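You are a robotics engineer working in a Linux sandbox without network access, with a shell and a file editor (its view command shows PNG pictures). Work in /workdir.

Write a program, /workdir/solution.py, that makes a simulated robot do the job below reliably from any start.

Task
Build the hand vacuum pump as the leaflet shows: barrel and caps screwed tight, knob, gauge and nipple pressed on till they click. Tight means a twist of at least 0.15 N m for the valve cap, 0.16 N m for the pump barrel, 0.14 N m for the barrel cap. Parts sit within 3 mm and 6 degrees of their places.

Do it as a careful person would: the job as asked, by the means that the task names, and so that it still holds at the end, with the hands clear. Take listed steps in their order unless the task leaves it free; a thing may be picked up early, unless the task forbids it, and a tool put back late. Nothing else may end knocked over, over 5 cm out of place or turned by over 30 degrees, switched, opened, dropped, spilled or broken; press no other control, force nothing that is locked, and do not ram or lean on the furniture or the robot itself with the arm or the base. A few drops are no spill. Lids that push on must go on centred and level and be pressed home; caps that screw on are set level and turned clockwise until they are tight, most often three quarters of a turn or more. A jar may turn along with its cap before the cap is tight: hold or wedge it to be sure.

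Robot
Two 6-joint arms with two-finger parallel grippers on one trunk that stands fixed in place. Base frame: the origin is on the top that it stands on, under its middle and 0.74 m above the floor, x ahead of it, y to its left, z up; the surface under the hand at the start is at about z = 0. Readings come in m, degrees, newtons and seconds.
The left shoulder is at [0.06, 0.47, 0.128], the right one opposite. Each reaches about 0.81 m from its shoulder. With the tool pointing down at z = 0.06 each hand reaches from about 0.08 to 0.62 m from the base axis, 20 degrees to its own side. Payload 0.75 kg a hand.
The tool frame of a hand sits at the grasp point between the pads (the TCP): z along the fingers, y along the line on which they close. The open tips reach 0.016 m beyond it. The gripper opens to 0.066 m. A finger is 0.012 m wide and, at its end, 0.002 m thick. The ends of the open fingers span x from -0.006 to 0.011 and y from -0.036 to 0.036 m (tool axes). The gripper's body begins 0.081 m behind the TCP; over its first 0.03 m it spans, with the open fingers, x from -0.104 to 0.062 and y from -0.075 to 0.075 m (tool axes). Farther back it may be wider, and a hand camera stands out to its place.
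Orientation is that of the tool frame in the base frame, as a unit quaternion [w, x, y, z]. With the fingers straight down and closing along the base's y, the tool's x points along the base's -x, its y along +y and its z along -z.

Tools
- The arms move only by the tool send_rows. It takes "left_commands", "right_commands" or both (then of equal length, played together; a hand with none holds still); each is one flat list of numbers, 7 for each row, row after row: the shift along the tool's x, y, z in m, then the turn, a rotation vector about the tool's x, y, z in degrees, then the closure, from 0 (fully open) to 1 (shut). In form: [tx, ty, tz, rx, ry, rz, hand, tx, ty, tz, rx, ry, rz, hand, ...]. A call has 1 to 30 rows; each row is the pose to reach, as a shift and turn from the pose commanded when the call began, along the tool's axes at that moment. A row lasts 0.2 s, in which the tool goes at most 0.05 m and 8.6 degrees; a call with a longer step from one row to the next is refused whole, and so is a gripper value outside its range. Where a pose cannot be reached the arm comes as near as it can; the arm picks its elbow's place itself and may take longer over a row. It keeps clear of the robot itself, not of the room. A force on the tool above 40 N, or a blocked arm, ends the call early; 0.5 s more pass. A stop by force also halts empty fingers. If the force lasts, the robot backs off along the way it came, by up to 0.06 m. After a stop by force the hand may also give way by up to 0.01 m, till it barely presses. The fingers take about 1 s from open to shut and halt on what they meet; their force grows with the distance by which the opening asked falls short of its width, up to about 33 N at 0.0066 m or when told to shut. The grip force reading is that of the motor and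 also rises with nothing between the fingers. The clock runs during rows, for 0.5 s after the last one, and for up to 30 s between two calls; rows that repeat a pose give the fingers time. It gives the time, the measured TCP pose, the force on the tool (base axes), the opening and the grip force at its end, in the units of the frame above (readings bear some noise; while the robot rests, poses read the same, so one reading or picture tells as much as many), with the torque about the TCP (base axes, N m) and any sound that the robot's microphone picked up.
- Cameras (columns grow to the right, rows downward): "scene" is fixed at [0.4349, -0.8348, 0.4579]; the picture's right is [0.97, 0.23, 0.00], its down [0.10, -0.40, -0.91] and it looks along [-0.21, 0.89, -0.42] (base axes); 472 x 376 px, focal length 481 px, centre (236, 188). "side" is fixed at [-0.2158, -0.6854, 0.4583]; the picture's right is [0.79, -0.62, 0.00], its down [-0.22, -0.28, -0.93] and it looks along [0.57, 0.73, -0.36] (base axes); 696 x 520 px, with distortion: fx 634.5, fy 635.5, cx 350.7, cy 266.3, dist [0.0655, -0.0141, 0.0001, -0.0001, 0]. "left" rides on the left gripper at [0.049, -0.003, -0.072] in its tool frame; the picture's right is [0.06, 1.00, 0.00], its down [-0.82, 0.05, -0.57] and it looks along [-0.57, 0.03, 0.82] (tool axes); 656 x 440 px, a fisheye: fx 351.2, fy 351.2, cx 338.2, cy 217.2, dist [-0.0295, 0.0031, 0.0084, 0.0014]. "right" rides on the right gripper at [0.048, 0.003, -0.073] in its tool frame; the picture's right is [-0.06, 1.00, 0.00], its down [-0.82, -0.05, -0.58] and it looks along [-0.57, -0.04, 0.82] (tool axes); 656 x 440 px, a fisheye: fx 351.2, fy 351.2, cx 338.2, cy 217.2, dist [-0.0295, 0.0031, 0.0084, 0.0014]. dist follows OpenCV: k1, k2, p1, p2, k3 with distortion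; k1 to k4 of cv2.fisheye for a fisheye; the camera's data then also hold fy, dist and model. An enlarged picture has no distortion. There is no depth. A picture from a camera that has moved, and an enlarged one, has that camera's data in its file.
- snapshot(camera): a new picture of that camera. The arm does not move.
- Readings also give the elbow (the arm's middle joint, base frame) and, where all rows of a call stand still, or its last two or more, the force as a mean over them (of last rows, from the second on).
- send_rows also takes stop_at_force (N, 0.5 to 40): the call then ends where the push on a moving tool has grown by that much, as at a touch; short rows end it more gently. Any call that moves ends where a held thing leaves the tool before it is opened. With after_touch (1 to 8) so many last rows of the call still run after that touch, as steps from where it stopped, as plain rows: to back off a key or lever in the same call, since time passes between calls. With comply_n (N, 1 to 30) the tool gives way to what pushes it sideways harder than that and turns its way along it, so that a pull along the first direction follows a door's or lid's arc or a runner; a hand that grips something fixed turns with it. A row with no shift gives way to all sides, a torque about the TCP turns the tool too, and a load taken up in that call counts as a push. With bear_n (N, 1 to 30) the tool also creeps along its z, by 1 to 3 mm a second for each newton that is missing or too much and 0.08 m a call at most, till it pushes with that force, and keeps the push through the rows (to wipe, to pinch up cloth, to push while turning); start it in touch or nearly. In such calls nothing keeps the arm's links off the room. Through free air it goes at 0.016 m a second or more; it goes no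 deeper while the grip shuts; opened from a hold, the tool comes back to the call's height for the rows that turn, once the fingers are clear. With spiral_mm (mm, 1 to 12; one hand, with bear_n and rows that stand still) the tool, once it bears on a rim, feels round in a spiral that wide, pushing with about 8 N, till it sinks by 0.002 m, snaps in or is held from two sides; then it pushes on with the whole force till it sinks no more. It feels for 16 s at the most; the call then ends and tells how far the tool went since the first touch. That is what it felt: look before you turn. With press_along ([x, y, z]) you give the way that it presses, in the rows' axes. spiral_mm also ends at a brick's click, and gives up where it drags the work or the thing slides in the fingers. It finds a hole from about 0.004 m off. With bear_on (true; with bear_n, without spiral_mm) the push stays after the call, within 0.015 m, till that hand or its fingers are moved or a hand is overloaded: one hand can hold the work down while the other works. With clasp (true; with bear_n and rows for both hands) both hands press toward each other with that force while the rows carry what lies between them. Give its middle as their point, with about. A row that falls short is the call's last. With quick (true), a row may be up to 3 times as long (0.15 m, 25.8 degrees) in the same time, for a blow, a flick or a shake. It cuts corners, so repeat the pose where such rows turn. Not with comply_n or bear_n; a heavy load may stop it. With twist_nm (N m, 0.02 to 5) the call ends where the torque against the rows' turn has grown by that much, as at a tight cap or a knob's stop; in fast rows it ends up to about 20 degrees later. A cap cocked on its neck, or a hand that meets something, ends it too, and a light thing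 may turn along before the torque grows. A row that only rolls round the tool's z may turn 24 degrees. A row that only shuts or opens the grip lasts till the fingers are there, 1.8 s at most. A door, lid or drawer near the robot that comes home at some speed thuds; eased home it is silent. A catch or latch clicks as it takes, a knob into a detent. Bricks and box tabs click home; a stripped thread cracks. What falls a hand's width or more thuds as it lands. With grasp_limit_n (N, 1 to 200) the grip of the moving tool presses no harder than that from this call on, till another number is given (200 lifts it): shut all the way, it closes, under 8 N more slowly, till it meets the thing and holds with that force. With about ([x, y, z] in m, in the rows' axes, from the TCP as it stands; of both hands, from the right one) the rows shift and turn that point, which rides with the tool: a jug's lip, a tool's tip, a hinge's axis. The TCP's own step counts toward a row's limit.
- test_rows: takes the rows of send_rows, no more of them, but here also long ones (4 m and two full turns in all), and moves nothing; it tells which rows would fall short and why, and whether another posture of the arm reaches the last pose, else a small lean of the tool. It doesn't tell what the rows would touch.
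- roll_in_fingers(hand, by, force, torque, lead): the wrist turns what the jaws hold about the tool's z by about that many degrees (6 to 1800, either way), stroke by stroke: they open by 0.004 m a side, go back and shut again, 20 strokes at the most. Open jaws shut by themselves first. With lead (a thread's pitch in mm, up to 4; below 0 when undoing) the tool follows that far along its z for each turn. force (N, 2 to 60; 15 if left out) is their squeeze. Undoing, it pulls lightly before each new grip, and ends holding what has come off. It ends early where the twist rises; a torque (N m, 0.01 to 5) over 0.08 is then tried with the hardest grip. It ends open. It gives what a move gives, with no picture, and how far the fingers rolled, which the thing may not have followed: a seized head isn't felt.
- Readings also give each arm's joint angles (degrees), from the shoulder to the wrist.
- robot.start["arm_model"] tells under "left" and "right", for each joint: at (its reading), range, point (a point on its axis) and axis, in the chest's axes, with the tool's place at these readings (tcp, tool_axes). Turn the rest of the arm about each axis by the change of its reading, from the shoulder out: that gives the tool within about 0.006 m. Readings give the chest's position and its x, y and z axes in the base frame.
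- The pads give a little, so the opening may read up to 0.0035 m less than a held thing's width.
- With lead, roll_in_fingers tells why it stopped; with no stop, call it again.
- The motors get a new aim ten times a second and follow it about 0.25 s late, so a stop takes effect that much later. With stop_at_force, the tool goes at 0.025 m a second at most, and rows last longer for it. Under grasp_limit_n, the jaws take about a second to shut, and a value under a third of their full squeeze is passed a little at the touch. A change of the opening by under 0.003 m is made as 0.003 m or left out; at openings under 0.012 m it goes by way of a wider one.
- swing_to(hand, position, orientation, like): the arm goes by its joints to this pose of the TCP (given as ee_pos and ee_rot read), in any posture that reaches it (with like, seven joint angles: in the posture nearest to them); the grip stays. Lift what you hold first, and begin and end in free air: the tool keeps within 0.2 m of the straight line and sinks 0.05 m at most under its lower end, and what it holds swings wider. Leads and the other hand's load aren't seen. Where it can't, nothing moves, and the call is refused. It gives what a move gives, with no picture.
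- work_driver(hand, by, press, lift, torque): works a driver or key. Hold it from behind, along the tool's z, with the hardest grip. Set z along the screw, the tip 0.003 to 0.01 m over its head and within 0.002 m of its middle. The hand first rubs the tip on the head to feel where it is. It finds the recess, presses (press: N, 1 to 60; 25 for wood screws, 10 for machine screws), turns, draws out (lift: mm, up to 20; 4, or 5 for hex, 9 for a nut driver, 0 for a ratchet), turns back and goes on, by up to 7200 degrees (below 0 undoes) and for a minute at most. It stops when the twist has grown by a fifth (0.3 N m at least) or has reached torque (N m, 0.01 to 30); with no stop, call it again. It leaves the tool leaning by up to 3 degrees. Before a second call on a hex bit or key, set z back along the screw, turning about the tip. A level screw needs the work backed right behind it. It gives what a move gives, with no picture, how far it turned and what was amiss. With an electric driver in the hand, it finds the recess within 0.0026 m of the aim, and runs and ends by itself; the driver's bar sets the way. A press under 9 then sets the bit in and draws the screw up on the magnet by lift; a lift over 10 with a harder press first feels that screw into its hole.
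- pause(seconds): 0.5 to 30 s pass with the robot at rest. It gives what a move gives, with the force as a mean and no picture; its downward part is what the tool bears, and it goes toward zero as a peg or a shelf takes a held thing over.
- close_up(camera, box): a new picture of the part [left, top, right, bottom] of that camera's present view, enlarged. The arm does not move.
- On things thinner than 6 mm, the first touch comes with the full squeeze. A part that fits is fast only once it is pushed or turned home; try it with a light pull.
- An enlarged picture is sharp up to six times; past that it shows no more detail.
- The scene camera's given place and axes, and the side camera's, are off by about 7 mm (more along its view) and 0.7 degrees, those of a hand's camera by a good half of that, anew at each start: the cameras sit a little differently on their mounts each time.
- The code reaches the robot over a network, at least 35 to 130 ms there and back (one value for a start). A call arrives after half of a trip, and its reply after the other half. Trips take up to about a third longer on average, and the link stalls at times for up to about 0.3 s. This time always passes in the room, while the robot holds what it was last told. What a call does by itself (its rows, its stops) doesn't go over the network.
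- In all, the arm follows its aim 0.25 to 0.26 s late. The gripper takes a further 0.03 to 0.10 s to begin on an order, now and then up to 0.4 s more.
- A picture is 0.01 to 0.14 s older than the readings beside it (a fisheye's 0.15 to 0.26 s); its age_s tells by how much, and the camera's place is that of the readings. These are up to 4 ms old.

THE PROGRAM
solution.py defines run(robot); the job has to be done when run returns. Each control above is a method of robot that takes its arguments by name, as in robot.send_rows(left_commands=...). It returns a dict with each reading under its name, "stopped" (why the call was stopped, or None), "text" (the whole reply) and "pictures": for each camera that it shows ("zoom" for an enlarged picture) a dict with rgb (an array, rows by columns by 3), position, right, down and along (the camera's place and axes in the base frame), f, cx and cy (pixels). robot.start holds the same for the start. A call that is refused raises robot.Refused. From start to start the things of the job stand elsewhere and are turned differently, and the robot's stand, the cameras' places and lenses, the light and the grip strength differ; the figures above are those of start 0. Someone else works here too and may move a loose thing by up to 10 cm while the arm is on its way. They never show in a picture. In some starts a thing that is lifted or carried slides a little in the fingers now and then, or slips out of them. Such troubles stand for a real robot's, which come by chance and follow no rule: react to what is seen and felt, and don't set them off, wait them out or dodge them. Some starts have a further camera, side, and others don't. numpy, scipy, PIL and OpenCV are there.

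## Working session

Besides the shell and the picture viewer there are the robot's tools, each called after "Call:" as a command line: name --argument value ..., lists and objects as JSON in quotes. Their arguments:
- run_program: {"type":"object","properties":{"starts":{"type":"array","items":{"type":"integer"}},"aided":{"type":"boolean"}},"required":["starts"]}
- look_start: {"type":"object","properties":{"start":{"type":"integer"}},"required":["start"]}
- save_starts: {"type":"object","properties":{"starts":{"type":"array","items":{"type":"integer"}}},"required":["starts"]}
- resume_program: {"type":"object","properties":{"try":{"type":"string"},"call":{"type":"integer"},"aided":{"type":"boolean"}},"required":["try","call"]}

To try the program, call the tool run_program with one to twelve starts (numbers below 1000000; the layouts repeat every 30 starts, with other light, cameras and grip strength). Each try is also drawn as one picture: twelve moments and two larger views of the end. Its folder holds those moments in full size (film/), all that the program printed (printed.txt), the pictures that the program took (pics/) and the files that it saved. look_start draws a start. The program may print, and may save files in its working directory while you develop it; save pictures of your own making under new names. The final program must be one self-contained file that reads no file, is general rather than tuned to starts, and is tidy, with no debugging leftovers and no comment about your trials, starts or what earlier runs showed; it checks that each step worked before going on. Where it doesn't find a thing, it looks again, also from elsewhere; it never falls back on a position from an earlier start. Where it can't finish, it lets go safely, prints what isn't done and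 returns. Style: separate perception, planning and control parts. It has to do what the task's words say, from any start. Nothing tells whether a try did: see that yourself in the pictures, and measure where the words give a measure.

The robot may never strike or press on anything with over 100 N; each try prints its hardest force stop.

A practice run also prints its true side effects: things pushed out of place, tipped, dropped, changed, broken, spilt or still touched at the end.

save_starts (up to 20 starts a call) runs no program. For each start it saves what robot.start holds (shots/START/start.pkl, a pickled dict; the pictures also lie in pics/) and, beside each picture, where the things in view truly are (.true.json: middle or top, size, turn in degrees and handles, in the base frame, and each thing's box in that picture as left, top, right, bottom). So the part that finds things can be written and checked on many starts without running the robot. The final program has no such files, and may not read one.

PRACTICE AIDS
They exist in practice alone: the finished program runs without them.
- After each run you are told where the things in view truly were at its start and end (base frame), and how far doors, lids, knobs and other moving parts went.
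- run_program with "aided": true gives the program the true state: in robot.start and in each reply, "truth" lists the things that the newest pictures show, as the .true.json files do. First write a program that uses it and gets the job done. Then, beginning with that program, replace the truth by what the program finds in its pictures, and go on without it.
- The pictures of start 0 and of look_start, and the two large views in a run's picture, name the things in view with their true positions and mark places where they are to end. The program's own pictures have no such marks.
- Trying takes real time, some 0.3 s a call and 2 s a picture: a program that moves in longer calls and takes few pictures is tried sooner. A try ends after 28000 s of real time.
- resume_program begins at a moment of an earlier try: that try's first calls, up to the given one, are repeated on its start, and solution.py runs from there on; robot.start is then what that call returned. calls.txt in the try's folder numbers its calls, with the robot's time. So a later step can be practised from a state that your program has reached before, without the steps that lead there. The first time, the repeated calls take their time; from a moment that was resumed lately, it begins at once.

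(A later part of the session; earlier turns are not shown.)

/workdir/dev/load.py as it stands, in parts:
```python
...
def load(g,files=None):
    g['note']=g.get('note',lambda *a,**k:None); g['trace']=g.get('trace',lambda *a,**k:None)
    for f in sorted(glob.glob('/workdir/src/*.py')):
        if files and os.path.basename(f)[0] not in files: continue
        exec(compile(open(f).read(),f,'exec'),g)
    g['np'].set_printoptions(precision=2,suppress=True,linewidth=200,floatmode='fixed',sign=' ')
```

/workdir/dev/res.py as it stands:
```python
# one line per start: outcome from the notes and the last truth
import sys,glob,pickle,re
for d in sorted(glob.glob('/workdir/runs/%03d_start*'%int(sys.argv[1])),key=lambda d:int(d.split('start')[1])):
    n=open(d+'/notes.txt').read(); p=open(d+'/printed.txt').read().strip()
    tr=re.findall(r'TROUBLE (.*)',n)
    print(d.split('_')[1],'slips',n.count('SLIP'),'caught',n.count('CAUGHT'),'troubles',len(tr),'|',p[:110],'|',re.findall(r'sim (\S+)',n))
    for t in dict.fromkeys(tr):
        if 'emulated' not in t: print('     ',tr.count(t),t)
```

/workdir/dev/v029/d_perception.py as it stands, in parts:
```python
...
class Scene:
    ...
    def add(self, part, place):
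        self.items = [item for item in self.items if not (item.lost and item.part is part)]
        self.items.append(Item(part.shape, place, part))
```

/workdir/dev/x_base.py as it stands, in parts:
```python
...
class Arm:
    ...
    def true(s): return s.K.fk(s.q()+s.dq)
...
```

```bash
cd /workdir; python3 dev/res.py 35; for s in 144 146 149; do echo == $s; grep -v "glide" runs/035_start$s/notes.txt | cut -c1-190 | sed -n 1,200p | grep -n "candidate\|stray\|TROUBLE\|PLAN\|confirm\|state\|>>" | head -48; done
```

```text
start142 slips 0 caught 0 troubles 0 |  | ['1106.1']
start143 slips 0 caught 0 troubles 1 |  | ['1036.2']
      1 the outlet valve wasn't where it had been
start144 slips 0 caught 0 troubles 12 | Stopped, since the left arm didn't get where it was sent.  Not done: inlet valve, outlet valve, valve cap, val | ['224.4']
      3 the inlet valve wasn't where it had been
      9 the left arm didn't get where it was sent
start145 slips 0 caught 0 troubles 2 |  | ['1273.4']
      1 the valve cap slipped out of the fingers
      1 the pump barrel slipped out of the fingers
start146 slips 0 caught 0 troubles 12 | Stopped, since no arm can stand the inlet valve up.  Not done: inlet valve, outlet valve, valve cap, valve cap | ['173.9']
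      1 the inlet valve wasn't where it had been
      11 no arm can stand the inlet valve up
start147 slips 0 caught 0 troubles 1 |  | ['1086.0']
      1 the valve cap wasn't where it had been
start148 slips 0 caught 0 troubles 0 |  | ['1069.9']
start149 slips 0 caught 0 troubles 12 | Stopped, since no arm can stand the inlet valve up.  Not done: inlet valve, outlet valve, valve cap, valve cap | ['272.1']
      7 the inlet valve wasn't where it had been
      4 the left arm didn't get where it was sent
      1 no arm can stand the inlet valve up
start150 slips 0 caught 0 troubles 0 |  | ['1251.7']
start151 slips 0 caught 0 troubles 1 |  | ['1055.2']
      1 the inlet valve wasn't where it had been
start152 slips 0 caught 0 troubles 2 |  | ['1360.9']
      2 the valve cap slipped out of the fingers
start153 slips 0 caught 0 troubles 0 |  | ['1023.4']
== 144
18:[23] state right [ 0.06  0.50 -0.63 -0.17  1.35  0.14] [-2.70  1.91  2.76] [ 0.04 -0.25  0.00] foot [397.94 -50.59] -87.61816565209696
34:[43] state left [-1.57  0.35 -0.59  3.31 -0.76 -2.30] [ 2.71 -0.78 -6.01] [ 0.23  0.62 -0.06] foot [401.01 -52.55] -88.11620129185748
36:[47] candidate pump knob score 0.83 match 0.88 [ 297.04 -238.47    4.00] TRUE pump knob [-3.00 -0.00  0.00] z 4 tilt 0
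37:[48] candidate piston score 0.78 match 0.86 [ 384.04 -236.97    4.00] TRUE piston [-4.00  0.00 -0.00] z 4 tilt 0
38:[49] candidate piston spring score 0.70 match 0.82 [ 210.04 -235.47    4.00] TRUE piston spring [-2.00  4.00 -1.00] z 4 tilt 0
39:[50] candidate inlet valve score 0.64 match 0.65 [ 534.04  108.03    4.00] TRUE outlet valve [138.00 -84.00   0.00] z 4 tilt 0
40:[51] candidate vacuum gauge score 0.43 match 0.29 [ 441.04  142.53    4.00] TRUE outlet valve [ 45.00 -49.00   2.00] z 4 tilt 0
41:[52] candidate air filter score 0.41 match 0.38 [ 585.04  165.03    4.00] TRUE outlet valve [189.00 -27.00   0.00] z 4 tilt 0
42:[53] candidate air filter score 0.39 match 0.23 [ 442.54  142.53    4.00] TRUE outlet valve [ 47.00 -49.00   0.00] z 4 tilt 0
44:[57] candidate outlet valve score 0.91 match 0.87 [ 394.85  189.88    4.00] TRUE outlet valve [-1.00 -2.00  0.00] z 4 tilt 0
45:[58] candidate air filter score 0.67 match 0.65 [ 222.35  191.38    4.00] TRUE air filter [ 2.00 -1.00  0.00] z 4 tilt 0
47:[62] candidate valve cap score 0.91 match 0.88 [ 309.52  286.56    4.00] TRUE valve cap [ 2.00 -1.00 -0.00] z 4 tilt 0
48:[63] candidate valve cap score 0.90 match 0.83 [ 225.52  241.56    4.00] TRUE valve cap [ 1.00 -1.00 -0.00] z 4 tilt 0
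49:[64] candidate hose nipple score 0.72 match 0.84 [ 398.02  286.56    4.00] TRUE hose nipple [ 2.00 -1.00  0.00] z 4 tilt 0
50:[65] candidate pump barrel score 0.38 match 0.36 [ 507.52  279.06    4.00] TRUE hose nipple [112.00  -9.00  28.00] z 4 tilt 0
52:[69] candidate vacuum gauge score 0.41 match 0.48 [ 443.90  332.83    4.00] TRUE hose nipple [48.00 45.00 -2.00] z 4 tilt 0
57:[80] candidate vacuum gauge score 0.41 match 0.34 [ 185.94 -196.68    4.00] TRUE piston spring [-26.00  42.00  -6.00] z 4 tilt 0
58:[81] candidate vacuum gauge score 0.41 match 0.34 [ 187.44 -198.18    4.00] TRUE piston spring [-25.00  41.00  -6.00] z 4 tilt 0
59:[82] candidate vacuum gauge score 0.39 match 0.31 [ 428.94 -196.68    4.00] TRUE piston [ 41.00  40.00 -22.00] z 4 tilt 0
61:[86] candidate pump barrel score 0.62 match 0.83 [ 386.62 -334.53    4.00] TRUE pump barrel [-2.00 -2.00  0.00] z 4 tilt 0
62:[87] candidate barrel cap score 0.40 match 0.81 [ 436.12 -349.53    4.00] TRUE pump barrel [ 47.00 -17.00 -35.00] z 4 tilt 0
64:[91] candidate vacuum gauge score 0.64 match 0.91 [ 211.93 -334.25    4.00] TRUE vacuum gauge [-1.00  1.00 -0.00] z 4 tilt 0
65:[91] PLAN inlet valve left cost 0.3 pitch 15 take -37  give -91
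68:[97] confirm inlet valve match 0.58 [ 27.41 -27.63  -2.17] [ 561.45   80.40    1.83] tilt 0.0 TRUE outlet valve [ 165.00 -112.00   -2.00] z 4 tilt 0
69:[97] TROUBLE the inlet valve wasn't where it had been
70:[97] PLAN inlet valve left cost 0.6 pitch 22 take -38  give -91
72:[99] TROUBLE the left arm didn't get where it was sent
73:[99] PLAN inlet valve left cost 1.1 pitch 30 take -38  give -101
75:[101] TROUBLE the left arm didn't get where it was sent
76:[101] PLAN inlet valve left cost 1.2 pitch -25 take 172  give -161
77:[103] send_rows >> stopped in row 29 (left hand): the force on the tool passed its limit at 55 N (the readings are from after the stop); the commanded pose is now the measured one
79:[103] TROUBLE the left arm didn't get where it was sent
80:[103] PLAN inlet valve left cost 0.6 pitch 22 take -38  give -91
82:[105] TROUBLE the left arm didn't get where it was sent
83:[105] PLAN inlet valve left cost 1.6 pitch 38 take -58  give -101
85:[107] TROUBLE the left arm didn't get where it was sent
86:[107] PLAN inlet valve left cost 1.9 pitch -35 take -178  give -171
88:[112] confirm inlet valve match 0.51 [-28.22  -7.04   2.38] [ 533.23   73.36    4.21] tilt 0.0 TRUE pump foot [132.00 124.00  -1.00] z 0 tilt 0
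89:[112] TROUBLE the inlet valve wasn't where it had been
90:[112] PLAN inlet valve left cost 0.3 pitch 15 take -40  give -91
92:[117] confirm inlet valve match 0.41 [ 23.30  20.47   1.18] [ 556.52   93.83    5.39] tilt 0.0 TRUE outlet valve [163.00 -98.00   2.00] z 4 tilt 0
93:[117] TROUBLE the inlet valve wasn't where it had been
95:[118] TROUBLE the left arm didn't get where it was sent
97:[124] stray inlet valve match 0.76 109 [ 560.61   77.84   24.32] [-0.38  0.36  0.85] TRUE outlet valve [ 167.00 -114.00    7.00] z 4 tilt 0
98:[124] stray inlet valve match 0.73 109 [ 557.65   82.63   23.71] [ 0.35 -0.40 -0.85] TRUE outlet valve [ 164.00 -109.00    7.00] z 4 tilt 0
99:[126] stray inlet valve match 0.75 109 [ 560.60   77.93   22.43] [-0.59  0.61  0.53] TRUE outlet valve [ 167.00 -114.00    5.00] z 4 tilt 0
100:[126] stray inlet valve match 0.60 109 [ 568.33   72.33   20.21] [ 0.51 -0.68 -0.53] TRUE pump foot [ 167.00  123.00    2.00] z 0 tilt 0
101:[128] stray inlet valve match 0.73 109 [ 566.83   76.84   20.06] [-0.67  0.55  0.50] TRUE outlet valve [ 173.00 -115.00    3.00] z 4 tilt 0
== 146
18:[22] state right [ 0.11  0.48 -0.48  1.54  0.77 -2.56] [-2.21 -2.61  2.43] [ 0.17  0.17 -0.06] foot [370.52 -59.34] -103.05674562601763
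34:[42] state left [-0.40 -0.29  0.60  0.05 -2.28  3.87] [-3.21 -1.61  3.12] [ 0.18  0.26  0.10] foot [377.76 -65.24] -103.97321771729449
36:[46] candidate inlet valve score 0.64 match 0.63 [ 539.04   54.64    4.00] TRUE outlet valve [143.00 -87.00   0.00] z 4 tilt 0
37:[47] candidate piston spring score 0.50 match 0.28 [ 384.54 -248.36    4.00] TRUE piston [-11.00  34.00 -16.00] z 4 tilt 0
38:[48] candidate vacuum gauge score 0.47 match 0.34 [ 200.04   99.64    4.00] TRUE air filter [-20.00 -42.00   2.00] z 4 tilt 0
39:[49] candidate air filter score 0.44 match 0.42 [ 591.54  104.14    4.00] TRUE outlet valve [196.00 -38.00   0.00] z 4 tilt 0
40:[50] candidate piston spring score 0.44 match 0.36 [ 201.54   96.64    4.00] TRUE air filter [-18.00 -45.00   8.00] z 4 tilt 0
41:[51] candidate air filter score 0.42 match 0.25 [ 549.54  167.14    4.00] TRUE outlet valve [ 154.00   25.00    0.00] z 4 tilt 0
42:[52] candidate piston spring score 0.41 match 0.30 [ 309.54 -233.36    4.00] TRUE pump knob [  2.00  49.00   3.00] z 4 tilt 0
43:[53] candidate pump barrel score 0.41 match 0.37 [ 221.04  101.14    4.00] TRUE air filter [  1.00 -41.00  32.00] z 4 tilt 0
44:[54] candidate vacuum gauge score 0.40 match 0.27 [ 489.54   29.14    4.00] TRUE outlet valve [  94.00 -113.00    2.00] z 4 tilt 0
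45:[55] candidate air filter score 0.40 match 0.39 [ 195.54   96.64    4.00] TRUE air filter [-24.00 -45.00   0.00] z 4 tilt 0
46:[56] candidate pump barrel score 0.39 match 0.26 [ 233.04   99.64    4.00] TRUE air filter [ 13.00 -42.00  32.00] z 4 tilt 0
47:[57] candidate vacuum gauge score 0.38 match 0.32 [ 441.54   98.14    4.00] TRUE outlet valve [ 46.00 -44.00   2.00] z 4 tilt 0
48:[58] candidate pump barrel score 0.38 match 0.24 [ 227.04   59.14    4.00] TRUE air filter [  7.00 -83.00  32.00] z 4 tilt 0
50:[62] candidate valve cap score 0.87 match 0.89 [ 128.19  195.20    4.00] TRUE valve cap [ 5.00  0.00  4.00] z 0 tilt 0
51:[63] candidate outlet valve score 0.87 match 0.90 [ 396.69  141.20    4.00] TRUE outlet valve [ 1.00 -1.00  0.00] z 4 tilt 0
52:[64] candidate air filter score 0.75 match 0.90 [ 224.19  142.70    4.00] TRUE air filter [ 4.00  1.00  0.00] z 4 tilt 0
53:[65] candidate hose nipple score 0.69 match 0.84 [ 398.19  235.70    4.00] TRUE hose nipple [ 2.00 -2.00  0.00] z 4 tilt 0
54:[66] candidate vacuum gauge score 0.40 match 0.26 [ 491.19  226.70    4.00] TRUE hose nipple [ 95.00 -11.00  -2.00] z 4 tilt 0
55:[67] candidate piston spring score 0.39 match 0.24 [ 561.69  228.20    4.00] TRUE hose nipple [166.00 -10.00   3.00] z 4 tilt 0
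57:[71] candidate valve cap score 0.81 match 0.88 [ 310.87  236.88    4.00] TRUE valve cap [ 3.00 -1.00 -0.00] z 4 tilt 0
58:[72] candidate pump barrel score 0.42 match 0.37 [ 504.37  287.88    4.00] TRUE hose nipple [ 108.00   50.00   28.00] z 4 tilt 0
59:[73] candidate piston spring score 0.40 match 0.41 [ 204.37  283.38    4.00] TRUE valve cap [-104.00   45.00    6.00] z 4 tilt 0
60:[74] candidate piston spring score 0.40 match 0.26 [ 564.37  326.88    4.00] TRUE hose nipple [ 168.00   89.00    3.00] z 4 tilt 0
61:[75] candidate pump barrel score 0.38 match 0.31 [ 220.87  277.38    4.00] TRUE valve cap [-87.00  39.00  30.00] z 4 tilt 0
63:[79] candidate pump barrel score 0.39 match 0.33 [ 504.30  395.16    4.00] TRUE hose nipple [ 108.00  157.00   28.00] z 4 tilt 0
68:[90] candidate vacuum gauge score 0.45 match 0.29 [ 438.31 -238.97    4.00] TRUE piston [ 42.00  43.00 -22.00] z 4 tilt 0
70:[94] candidate pump knob score 0.97 match 0.99 [ 308.21 -283.14    4.00] TRUE pump knob [ 0.00 -1.00  0.00] z 4 tilt 0
71:[95] candidate piston spring score 0.85 match 0.85 [ 219.71 -281.64    4.00] TRUE piston spring [-0.00  0.00 -1.00] z 4 tilt 0
72:[96] candidate piston score 0.85 match 0.93 [ 396.71 -283.14    4.00] TRUE piston [ 1.00 -1.00 -0.00] z 4 tilt 0
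74:[100] candidate barrel cap score 0.94 match 0.95 [ 307.68 -377.87    4.00] TRUE barrel cap [-0.00  0.00 -0.00] z 4 tilt 0
75:[101] candidate pump barrel score 0.80 match 0.84 [ 396.18 -379.37    4.00] TRUE pump barrel [ 0.00 -1.00  0.00] z 4 tilt 0
76:[102] candidate vacuum gauge score 0.65 match 0.87 [ 219.18 -377.87    4.00] TRUE vacuum gauge [-1.00  0.00 -0.00] z 4 tilt 0
77:[102] PLAN inlet valve left cost 0.6 pitch 22 take -41  give -113
80:[108] confirm inlet valve match 0.25 [ 25.16   1.09   3.13] [ 564.20   55.73    7.13] tilt 0.0 TRUE hand pump leaflet [ -30.00 -141.00 -113.00] z 0 tilt 0
81:[108] TROUBLE the inlet valve wasn't where it had been
83:[114] stray inlet valve match 0.88 107 [ 555.14   19.47   25.65] [ 0.50 -0.50 -0.70] TRUE pump foot [ 179.00   83.00    8.00] z 0 tilt 0
84:[114] stray inlet valve match 0.88 107 [ 554.19   20.47   26.85] [-0.50  0.50  0.70] TRUE pump foot [ 178.00   84.00    9.00] z 0 tilt 0
85:[116] TROUBLE no arm can stand the inlet valve up
86:[116] TROUBLE no arm can stand the inlet valve up
87:[116] TROUBLE no arm can stand the inlet valve up
88:[116] TROUBLE no arm can stand the inlet valve up
89:[116] TROUBLE no arm can stand the inlet valve up
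90:[116] TROUBLE no arm can stand the inlet valve up
91:[116] TROUBLE no arm can stand the inlet valve up
92:[116] TROUBLE no arm can stand the inlet valve up
93:[116] TROUBLE no arm can stand the inlet valve up
== 149
20:[22] state right [ 0.11  0.12 -0.09  2.20 -1.88  0.99] [ 8.22  1.60 -0.00] [ 0.29 -0.01  0.02] foot [ 323.74    3.57] 111.88959451977806
36:[43] state left [ 0.27  0.17 -0.05  0.26 -1.05 -1.20] [-2.31  2.88  5.79] [-0.46  0.06 -0.03] foot [330.01  -0.82] 111.22127829639439
38:[47] candidate pump knob score 0.82 match 0.90 [ 316.15 -230.16    4.00] TRUE pump knob [ 8.00  2.00  0.00] z 4 tilt 0
39:[48] candidate piston score 0.74 match 0.89 [ 403.15 -227.16    4.00] TRUE piston [ 7.00  5.00 -0.00] z 4 tilt 0
40:[49] candidate inlet valve score 0.66 match 0.65 [ 547.15  101.34    4.00] TRUE outlet valve [168.00 -92.00   0.00] z 4 tilt 0
41:[50] candidate piston spring score 0.64 match 0.87 [ 229.15 -225.66    4.00] TRUE piston spring [ 9.00  6.00 -1.00] z 4 tilt 0
42:[51] candidate air filter score 0.48 match 0.28 [ 439.15  140.34    4.00] TRUE outlet valve [ 60.00 -53.00   0.00] z 4 tilt 0
43:[52] candidate air filter score 0.40 match 0.43 [ 602.65  156.84    4.00] TRUE outlet valve [224.00 -36.00   0.00] z 4 tilt 0
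44:[53] candidate air filter score 0.39 match 0.22 [ 511.15  164.34    4.00] TRUE outlet valve [132.00 -29.00   0.00] z 4 tilt 0
45:[54] candidate air filter score 0.39 match 0.16 [ 625.15   96.84    4.00] TRUE outlet valve [246.00 -96.00   0.00] z 4 tilt 0
47:[58] candidate outlet valve score 0.90 match 0.90 [ 384.54  195.63    4.00] TRUE outlet valve [ 6.00  3.00  0.00] z 4 tilt 0
48:[59] candidate air filter score 0.68 match 0.83 [ 212.04  206.13    4.00] TRUE air filter [ 9.00  2.00  0.00] z 4 tilt 0
49:[60] candidate vacuum gauge score 0.41 match 0.32 [ 426.54  153.63    4.00] TRUE outlet valve [ 48.00 -39.00   2.00] z 4 tilt 0
50:[61] candidate pump barrel score 0.40 match 0.28 [ 546.54  167.13    4.00] TRUE outlet valve [168.00 -26.00  32.00] z 4 tilt 0
52:[65] candidate valve cap score 0.95 match 0.93 [ 303.52  296.26    4.00] TRUE valve cap [ 7.00  2.00 -0.00] z 4 tilt 0
53:[66] candidate hose nipple score 0.78 match 0.83 [ 390.52  291.76    4.00] TRUE hose nipple [ 6.00  3.00  0.00] z 4 tilt 0
54:[67] candidate valve cap score 0.75 match 0.87 [ 191.02  269.26    4.00] TRUE valve cap [ 7.00  3.00 -0.00] z 4 tilt 0
56:[71] candidate pump barrel score 0.42 match 0.34 [ 515.82  372.72    4.00] TRUE hose nipple [ 131.00   84.00   28.00] z 4 tilt 0
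57:[72] candidate vacuum gauge score 0.41 match 0.52 [ 434.82  335.22    4.00] TRUE hose nipple [50.00 46.00 -2.00] z 4 tilt 0
59:[76] candidate pump barrel score 0.45 match 0.26 [ 511.30  440.27    4.00] TRUE hose nipple [ 126.00  151.00   28.00] z 4 tilt 0
63:[84] candidate vacuum gauge score 0.40 match 0.27 [ 210.14 -190.51    4.00] TRUE piston spring [-10.00  41.00  -6.00] z 4 tilt 0
64:[85] candidate pump barrel score 0.39 match 0.13 [ 283.64 -195.01    4.00] TRUE pump knob [-24.00  37.00  28.00] z 4 tilt 0
66:[89] candidate barrel cap score 0.92 match 0.98 [ 314.81 -326.39    4.00] TRUE barrel cap [ 7.00  2.00 -0.00] z 4 tilt 0
67:[90] candidate pump barrel score 0.85 match 0.84 [ 401.81 -326.39    4.00] TRUE pump barrel [ 6.00  2.00  0.00] z 4 tilt 0
68:[91] candidate vacuum gauge score 0.75 match 0.88 [ 227.81 -326.39    4.00] TRUE vacuum gauge [ 8.00  2.00 -0.00] z 4 tilt 0
69:[91] PLAN inlet valve left cost 0.8 pitch 15 take -37  give -73
72:[97] confirm inlet valve match 0.60 [ 17.75 -23.98  -1.32] [ 564.90   77.35    2.68] tilt 0.0 TRUE hand pump leaflet [ -33.00 -168.00 -117.00] z 0 tilt 0
73:[97] TROUBLE the inlet valve wasn't where it had been
74:[97] PLAN inlet valve left cost 0.9 pitch 22 take -38  give -13
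76:[99] TROUBLE the left arm didn't get where it was sent
77:[99] PLAN inlet valve left cost 1.3 pitch 30 take -38  give -3
79:[101] TROUBLE the left arm didn't get where it was sent
80:[101] PLAN inlet valve left cost 1.4 pitch -25 take 172  give 167
82:[106] confirm inlet valve match 0.61 [-23.74  -5.69  -3.23] [541.15  71.66  -0.54] tilt 0.1 TRUE outlet valve [ 162.00 -121.00   -4.00] z 4 tilt 0
83:[106] TROUBLE the inlet valve wasn't where it had been
84:[106] PLAN inlet valve left cost 1.0 pitch 15 take -40  give -73
86:[111] confirm inlet valve match 0.54 [24.91 -7.45  1.04] [ 566.11   64.26    1.04] tilt 0.1 TRUE hand pump leaflet [ -38.00 -165.00 -119.00] z 0 tilt 0
87:[111] TROUBLE the inlet valve wasn't where it had been
88:[111] PLAN inlet valve left cost 1.4 pitch -25 take 161  give 167
89:[113] send_rows >> stopped in row 29 (left hand): the force on the tool passed its limit at 68 N (the readings are from after the stop); the commanded pose is now the measured one
91:[113] TROUBLE the left arm didn't get where it was sent
92:[113] PLAN inlet valve left cost 1.8 pitch 38 take -59  give -3
94:[115] TROUBLE the left arm didn't get where it was sent
95:[115] PLAN inlet valve left cost 1.9 pitch -35 take -179  give 177
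97:[120] confirm inlet valve match 0.18 [-18.65   2.17  -0.55] [ 547.46   66.41    0.48] tilt 0.1 TRUE hand pump leaflet [ -57.00 -113.00 -119.00] z 0 tilt 0
98:[120] TROUBLE the inlet valve wasn't where it had been
100:[126] stray inlet valve match 0.81 111 [ 561.20   16.18   22.89] [ 0.30 -0.44 -0.85] TRUE hand pump leaflet [ -43.00 -177.00 -110.00] z 0 tilt 0
101:[126] stray inlet valve match 0.82 111 [ 560.47   17.09   23.82] [-0.31  0.43  0.85] TRUE hand pump leaflet [ -44.00 -176.00 -109.00] z 0 tilt 0
```

```bash
cd /workdir/dev; export OMP_NUM_THREADS=1; cat w1.py; python3 w1.py 35 146 45 46 107 108 113 114
```

```text
from an import *
d=rundir(sys.argv[1],sys.argv[2])[0]; L,T=read(d); calls=[int(a) for a in sys.argv[3:]]; ims=[]
for kind,i,k in T:
    if kind=='examine' and i in calls:
        v=mkview(d,k['view']); part=[s.part for s in STEPS if abs(s.part.shape.radius-k['radius'])<1e-6 and abs(s.part.shape.height-k['height'])<1e-6][0]
        im=bgr(v,0.8); b=Body(part.shape,k['pose']); m=b.outline(v.eye); m=m[v.shows(m.points)]
        for p in v.pixels(m.points): cv2.circle(im,tuple(np.round(p).astype(int).tolist()),2,(0,255,0),-1)
        im=cv2.resize(im,(330,330),interpolation=cv2.INTER_AREA); ims.append(label(im,'%d %.2f %.2f'%(i,*k['match'])))
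        print(i,k['match'],(k['pose']-k['guess'])[:3,3]/MM,'tilt',tilt_of(k['pose'])/DEG, 'eye', apply(inv(k['pose']),v.eye)/MM)
sheet(ims,min(4,len(ims)))
for i in calls:
    for t in L[i][2].get('truth',[]) or []:
        if t['name']==part.name: print(i,t)
46 [np.float64(0.4171332162846366), np.float64(0.6346760375554942)] [ 3.12 -1.71  1.58] tilt 17.681705519591056 eye [-163.96   20.72  368.90]
108 [np.float64(0.25097345315870606), np.float64(0.33095394679239787)] [ 2.66  2.59  3.13] tilt 0.04244411226902499 eye [-96.93  47.90 117.39]
113 [np.float64(0.8811987341477359), np.float64(0.8358774181033091)] [-7.55  8.61  8.06] tilt 134.70560043680274 eye [  30.95   -0.39 -249.15]
114 [np.float64(0.8846488741617347), np.float64(0.7010722652471414)] [-8.45  9.52  9.35] tilt 45.253768089150135 eye [ 31.02  -0.43 273.60]
45 {'name': 'inlet valve', 'centre': [0.308, 0.142, 0.017], 'size': [0.015, 0.015, 0.026], 'yaw': -90.0, 'tilt': 0, 'foot_top_z': [0.004, 0.03]}
46 {'name': 'inlet valve', 'centre': [0.308, 0.142, 0.017], 'size': [0.015, 0.015, 0.026], 'yaw': -90.0, 'tilt': 0, 'foot_top_z': [0.004, 0.03]}
107 {'name': 'inlet valve', 'centre': [0.308, 0.142, 0.017], 'size': [0.015, 0.015, 0.026], 'yaw': -90.0, 'tilt': 0, 'foot_top_z': [0.004, 0.03]}
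108 {'name': 'inlet valve', 'centre': [0.308, 0.142, 0.017], 'size': [0.015, 0.015, 0.026], 'yaw': -90.0, 'tilt': 0, 'foot_top_z': [0.004, 0.03]}
113 {'name': 'inlet valve', 'centre': [0.308, 0.142, 0.017], 'size': [0.015, 0.015, 0.026], 'yaw': -90.0, 'tilt': 0, 'foot_top_z': [0.004, 0.03]}
114 {'name': 'inlet valve', 'centre': [0.308, 0.142, 0.017], 'size': [0.015, 0.015, 0.026], 'yaw': -90.0, 'tilt': 0, 'foot_top_z': [0.004, 0.03]}
```

View /workdir/dev/img/a.png

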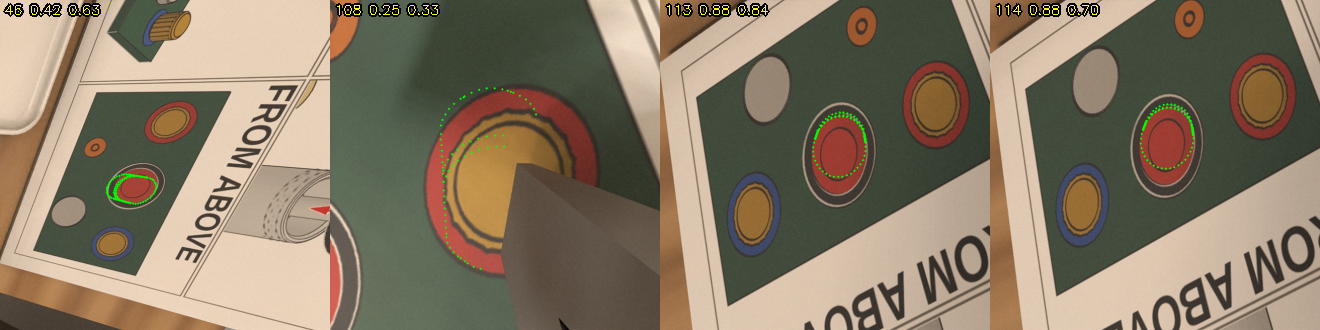

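```bash
cd /workdir/dev; export OMP_NUM_THREADS=1; cat > lf.py <<'EOF'
import glob,json,numpy as np
seen=set()
for d in sorted(glob.glob('/workdir/shots/*'),key=lambda d:int(d.split('/')[-1])):
    T={}
    for f in glob.glob(d+'/pics/*.true.json'):
        j=json.load(open(f)); j=j if isinstance(j,list) else j.get('things',j)
        for t in j: T[t['name']]=t
    l=T.get('hand pump leaflet')
    if l:
        if not seen: print(l); print(sorted(T))
        seen.add(1)
        xs=sorted([T[n]['centre'][0] for n in ('outlet valve','hose nipple','piston','pump barrel') if n in T])
        print(d.split('/')[-1],l['centre'],l['size'],l['yaw'],l.get('tilt'),xs,'foot',T.get('pump foot',{}).get('centre'))
EOF
python3 lf.py | cut -c1-420 | head -40
```

```text
{'name': 'hand pump leaflet', 'centre': [0.627, 0.26, 0.133], 'size': [0.42, 0.193, 0.265], 'yaw': -90.0, 'tilt': 0, 'foot_top_z': [0.0, 0.265], 'box': [105, 212, 605, 510]}
['air filter', 'barrel cap', 'hand pump leaflet', 'hose nipple', 'inlet valve', 'outlet valve', 'piston', 'piston spring', 'pump barrel', 'pump barrel tray', 'pump foot', 'pump knob', 'pump valve tray', 'vacuum gauge', 'valve cap']
0 [0.627, 0.26, 0.133] [0.42, 0.193, 0.265] -90.0 0 [0.437, 0.439, 0.446, 0.446] foot [0.449, -0.039, 0.018]
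1 [0.627, 0.21, 0.133] [0.42, 0.193, 0.265] -90.0 0 [0.446, 0.446, 0.446, 0.446] foot [0.343, -0.104, 0.018]
2 [0.627, 0.16, 0.133] [0.42, 0.193, 0.265] -90.0 0 [0.446, 0.446, 0.446, 0.446] foot [0.381, -0.114, 0.018]
4 [0.577, 0.26, 0.133] [0.42, 0.193, 0.265] -90.0 0 [0.396, 0.396, 0.396, 0.396] foot [0.346, -0.075, 0.018]
5 [0.627, 0.36, 0.133] [0.42, 0.193, 0.265] -90.0 0 [0.446, 0.446, 0.446, 0.446] foot [0.329, 0.06, 0.018]
6 [0.582, 0.233, 0.133] [0.42, 0.193, 0.265] -91.0 0 [0.375, 0.383, 0.391, 0.392] foot [0.268, -0.007, 0.018]
7 [0.627, 0.21, 0.133] [0.42, 0.193, 0.265] -90.0 0 [0.446, 0.446, 0.446, 0.446] foot [0.375, -0.079, 0.018]
8 [0.577, 0.26, 0.133] [0.42, 0.193, 0.265] -90.0 0 [0.396, 0.396, 0.396, 0.396] foot [0.287, 0.008, 0.018]
9 [0.583, 0.271, 0.133] [0.42, 0.193, 0.265] -91.0 0 [0.36, 0.38, 0.396, 0.396] foot [0.326, -0.083, 0.018]
10 [0.627, 0.31, 0.133] [0.42, 0.193, 0.265] -90.0 0 [0.443, 0.444, 0.446, 0.446] foot [0.344, -0.006, 0.018]
11 [0.627, 0.36, 0.133] [0.42, 0.193, 0.265] -90.0 0 [0.446, 0.446, 0.446, 0.446] foot [0.351, 0.094, 0.018]
12 [0.632, 0.267, 0.133] [0.42, 0.193, 0.265] -91.0 0 [0.428, 0.431, 0.446, 0.446] foot [0.329, -0.02, 0.018]
13 [0.585, 0.237, 0.133] [0.42, 0.193, 0.265] -90.0 0 [0.396, 0.396, 0.396, 0.396] foot [0.353, -0.055, 0.018]
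15 [0.627, 0.21, 0.133] [0.42, 0.193, 0.265] -90.0 0 [0.439, 0.44, 0.446, 0.446] foot [0.38, -0.081, 0.018]
16 [0.627, 0.36, 0.133] [0.42, 0.193, 0.265] -90.0 0 [0.446, 0.446, 0.446, 0.446] foot [0.346, 0.08, 0.018]
17 [0.577, 0.26, 0.133] [0.42, 0.193, 0.265] -90.0 0 [0.393, 0.393, 0.396, 0.396] foot [0.38, -0.007, 0.018]
18 [0.627, 0.21, 0.133] [0.42, 0.193, 0.265] -90.0 0 [0.437, 0.439, 0.446, 0.446] foot [0.325, -0.05, 0.018]
19 [0.631, 0.158, 0.133] [0.42, 0.193, 0.265] -90.0 0 [0.439, 0.44, 0.446, 0.446] foot [0.314, -0.115, 0.018]
20 [0.582, 0.27, 0.133] [0.42, 0.193, 0.265] -90.0 0 [0.396, 0.396, 0.396, 0.396] foot [0.291, -0.001, 0.018]
21 [0.627, 0.16, 0.133] [0.42, 0.193, 0.265] -90.0 0 [0.444, 0.444, 0.446, 0.446] foot [0.335, -0.101, 0.018]
22 [0.627, 0.16, 0.133] [0.42, 0.193, 0.265] -90.0 0 [0.446, 0.446, 0.446, 0.446] foot [0.404, -0.12, 0.018]
23 [0.577, 0.26, 0.133] [0.42, 0.193, 0.265] -90.0 0 [0.383, 0.39, 0.396, 0.396] foot [0.31, -0.022, 0.018]
24 [0.577, 0.26, 0.133] [0.42, 0.193, 0.265] -90.0 0 [0.388, 0.389, 0.396, 0.396] foot [0.401, -0.051, 0.018]
25 [0.625, 0.331, 0.133] [0.42, 0.193, 0.265] -88.0 0 [0.43, 0.431, 0.446, 0.446] foot [0.35, 0.011, 0.018]
26 [0.577, 0.21, 0.133] [0.42, 0.193, 0.265] -90.0 0 [0.396, 0.396, 0.396, 0.396] foot [0.376, -0.064, 0.018]
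27 [0.577, 0.26, 0.133] [0.42, 0.193, 0.265] -90.0 0 [0.389, 0.391, 0.396, 0.396] foot [0.279, -0.028, 0.018]
28 [0.579, 0.216, 0.133] [0.42, 0.193, 0.265] -89.0 0 [0.374, 0.382, 0.392, 0.393] foot [0.274, -0.054, 0.018]
29 [0.581, 0.247, 0.133] [0.42, 0.193, 0.265] -91.0 0 [0.379, 0.385, 0.396, 0.396] foot [0.323, -0.003, 0.018]
```

```bash
cd /workdir; cat > dev/cs.py <<'EOF'
import glob,re,sys,numpy as np,collections
rows=[]
for r in sys.argv[1:]:
  for d in glob.glob('/workdir/runs/%03d_start*'%int(r)):
    for l in open(d+'/notes.txt'):
        m=re.match(r'\[(\d+)\] candidate (.*) score (\S+) match (\S+) \[(.*?)\] TRUE (.*?) \[(.*?)\]',l)
        if m:
            e=np.array(re.findall(r'-?\d+\.\d+',m[7]),float); p=np.array(re.findall(r'-?\d+\.\d+',m[5]),float)
            rows.append((m[2]==m[6] and np.linalg.norm(e[:2])<32,m[2],float(m[3]),float(m[4]),d.split('/')[-1],m[1],p,m[6],e))
T=[r for r in rows if r[0]]; F=[r for r in rows if not r[0]]
print(len(T),len(F))
print('true low'); [print(r[1:]) for r in sorted(T,key=lambda r:r[2]+r[3])[:22]]
print('false high'); [print(r[1:]) for r in sorted(F,key=lambda r:-r[2]-r[3])[:16]]
EOF
python3 dev/cs.py 32 33 34 35 | cut -c1-170
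```

```text
Traceback (most recent call last):
  File "/workdir/dev/cs.py", line 5, in <module>
    for l in open(d+'/notes.txt'):
             ~~~~^^^^^^^^^^^^^^^^
FileNotFoundError: [Errno 2] No such file or directory: '/workdir/runs/033_start125/notes.txt'
```

```bash
cd /workdir; sed -i "s#/workdir/runs/%03d_start\*'%int(r)#/workdir/runs/%03d_start*/notes.txt'%int(r)#; s#open(d+'/notes.txt')#open(d)#; s#d.split('/')\[-1\]#d.split('/')[-2]#" dev/cs.py; python3 dev/cs.py 31 32 33 34 35 | sed 's/array//g' | cut -c1-150; cat dev/dz.py | head -30; grep -n "FROM\|leaflet" -r dev/*.py | head -5
```

```text
442 226
true low
('vacuum gauge', 0.4, 0.12, '031_start107', '45', ([ 236.17, -316.69,    4.  ]), 'vacuum gauge', ([16., 11., -0.]))
('vacuum gauge', 0.39, 0.16, '032_start107', '45', ([ 236.27, -316.63,    4.  ]), 'vacuum gauge', ([16., 11., -0.]))
('piston', 0.4, 0.17, '034_start136', '28', ([ 455.76, -134.52,    4.  ]), 'piston', ([10., -3., -0.]))
('vacuum gauge', 0.46, 0.22, '034_start140', '48', ([ 235.69, -318.11,    4.  ]), 'vacuum gauge', ([16., 10., -0.]))
('vacuum gauge', 0.45, 0.25, '035_start147', '99', ([ 231.18, -314.35,    4.  ]), 'vacuum gauge', ([11., 14., -0.]))
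('outlet valve', 0.47, 0.42, '034_start134', '30', ([423.64, 254.25,   4.  ]), 'outlet valve', ([ -2., -13.,   0.]))
('outlet valve', 0.49, 0.4, '031_start104', '29', ([422.9 , 252.81,   4.  ]), 'outlet valve', ([ -3., -14.,   0.]))
('outlet valve', 0.5, 0.41, '032_start104', '29', ([422.88, 251.33,   4.  ]), 'outlet valve', ([ -3., -16.,   0.]))
('air filter', 0.58, 0.38, '035_start150', '62', ([257.2 , 156.59,   4.  ]), 'air filter', ([-4., -3.,  0.]))
('inlet valve', 0.54, 0.43, '034_start134', '28', ([336.64, 252.75,   4.  ]), 'inlet valve', ([ -1., -13.,   0.]))
('piston spring', 0.44, 0.54, '035_start148', '51', ([ 228.01, -264.24,    4.  ]), 'piston spring', ([12., 21., -1.]))
('inlet valve', 0.55, 0.44, '031_start104', '28', ([337.4 , 251.31,   4.  ]), 'inlet valve', ([ -1., -15.,   0.]))
('inlet valve', 0.55, 0.46, '032_start104', '28', ([337.38, 251.33,   4.  ]), 'inlet valve', ([ -1., -15.,   0.]))
('piston spring', 0.42, 0.76, '032_start113', '36', ([ 212.43, -220.1 ,    4.  ]), 'piston spring', ([-8., 12., -1.]))
('piston spring', 0.4, 0.78, '031_start102', '35', ([ 275.73, -218.89,    4.  ]), 'piston spring', ([ 6., 13., -1.]))
('valve cap', 0.39, 0.8, '035_start151', '64', ([278.39, 328.72,   4.  ]), 'valve cap', ([ 3., -3.,  4.]))
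('air filter', 0.47, 0.75, '032_start113', '30', ([195.28, 192.42,   4.  ]), 'air filter', ([-19.,   5.,   0.]))
('piston spring', 0.46, 0.76, '034_start132', '34', ([ 274.45, -219.2 ,    4.  ]), 'piston spring', ([ 4., 13., -1.]))
('air filter', 0.45, 0.78, '032_start104', '32', ([251.88, 263.33,   4.  ]), 'air filter', ([ 2., -2.,  0.]))
('air filter', 0.41, 0.82, '034_start134', '33', ([251.14, 263.25,   4.  ]), 'air filter', ([ 1., -2.,  0.]))
('air filter', 0.44, 0.8, '032_start118', '32', ([197.81, 160.58,   4.  ]), 'air filter', ([-1.,  5.,  0.]))
('air filter', 0.43, 0.81, '032_start125', '29', ([279.18, 285.9 ,   4.  ]), 'air filter', ([ 9., -6.,  0.]))
false high
('inlet valve', 0.66, 0.65, '035_start149', '49', ([547.15, 101.34,   4.  ]), 'outlet valve', ([168., -92.,   0.]))
('inlet valve', 0.64, 0.65, '035_start144', '50', ([534.04, 108.03,   4.  ]), 'outlet valve', ([138., -84.,   0.]))
('inlet valve', 0.64, 0.63, '035_start146', '46', ([539.04,  54.64,   4.  ]), 'outlet valve', ([143., -87.,   0.]))
('inlet valve', 0.63, 0.6, '035_start153', '55', ([541.38, 161.74,   4.  ]), 'outlet valve', ([145., -80.,   0.]))
('inlet valve', 0.66, 0.55, '035_start143', '52', ([534.96, 111.88,   4.  ]), 'outlet valve', ([145., -87.,   0.]))
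('barrel cap', 0.4, 0.81, '035_start144', '87', ([ 436.12, -349.53,    4.  ]), 'pump barrel', ([ 47., -17., -35.]))
('inlet valve', 0.65, 0.51, '035_start150', '49', ([590.56, 114.7 ,   4.  ]), 'outlet valve', ([154., -40.,   0.]))
('inlet valve', 0.65, 0.49, '034_start131', '73', ([589.11, 215.41,   4.  ]), 'outlet valve', ([143., -77.,   0.]))
('inlet valve', 0.63, 0.51, '035_start147', '49', ([532.25, 112.58,   4.  ]), 'outlet valve', ([143., -81.,   0.]))
('inlet valve', 0.63, 0.5, '031_start104', '96', ([595.6 , 215.91,   4.  ]), 'outlet valve', ([170., -51.,   0.]))
('inlet valve', 0.63, 0.49, '032_start104', '79', ([597.45, 216.6 ,   4.  ]), 'outlet valve', ([171., -50.,   0.]))
('inlet valve', 0.63, 0.49, '034_start134', '81', ([597.47, 217.28,   4.  ]), 'outlet valve', ([171., -50.,   0.]))
('air filter', 0.57, 0.54, '031_start104', '62', ([ 374.94, -482.3 ,    4.  ]), 'barrel cap', ([  17., -254.,    3.]))
('inlet valve', 0.65, 0.42, '035_start151', '47', ([596.17,  55.72,   4.  ]), 'outlet valve', ([150., -86.,   0.]))
('inlet valve', 0.61, 0.45, '035_start153', '50', ([541.71, 173.22,   4.  ]), 'outlet valve', ([146., -69.,   0.]))
('piston spring', 0.63, 0.41, '035_start150', '50', ([232.06, 113.2 ,   4.  ]), 'air filter', ([-29., -47.,   8.]))
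from an import *
ims={}
for d in rundir(30):
    L,T=read(d); last=None
    for n,(kind,i,k) in enumerate(T):
        if kind=='drop' and k['truth']['tilt']>3:
            v=mkview(d,T[n+1][2]['view']); ims.setdefault(k['name'],[]).append(label(cv2.resize(bgr(v),(200,200),interpolation=cv2.INTER_AREA),'%s:%d t%d'%(d.split('start')[1],i,k['truth']['tilt'])))
al=[]
for n,l in ims.items(): al+=l[::2]
print(len(al)); sheet(al,8)
dev/lf.py:8:    l=T.get('hand pump leaflet')
dev/p0.py:10:    l=([t for t in T if 'leaflet' in t['name']]+[dict(centre=[],yaw=0)])[0]; f=[t for t in T if t['name']=='pump foot'][0]
dev/p0.py:11:    print(i,f['centre'][:2],f['yaw'],'leaf',l['centre'][:2],l['yaw'],[(a,b[:2]) for a,b,c in o if 'leaflet' not in a],[t['centre'][:2] for t in T if t['name']=='valve cap'])
dev/r2.py:3:# leaflet clearance of a 0.128 m sweep around the ports, the centre boss and the spigots
dev/r2.py:5:    T={t['name']:t for t in things(i)}; f=T['pump foot']; L=T.get('hand pump leaflet')
```

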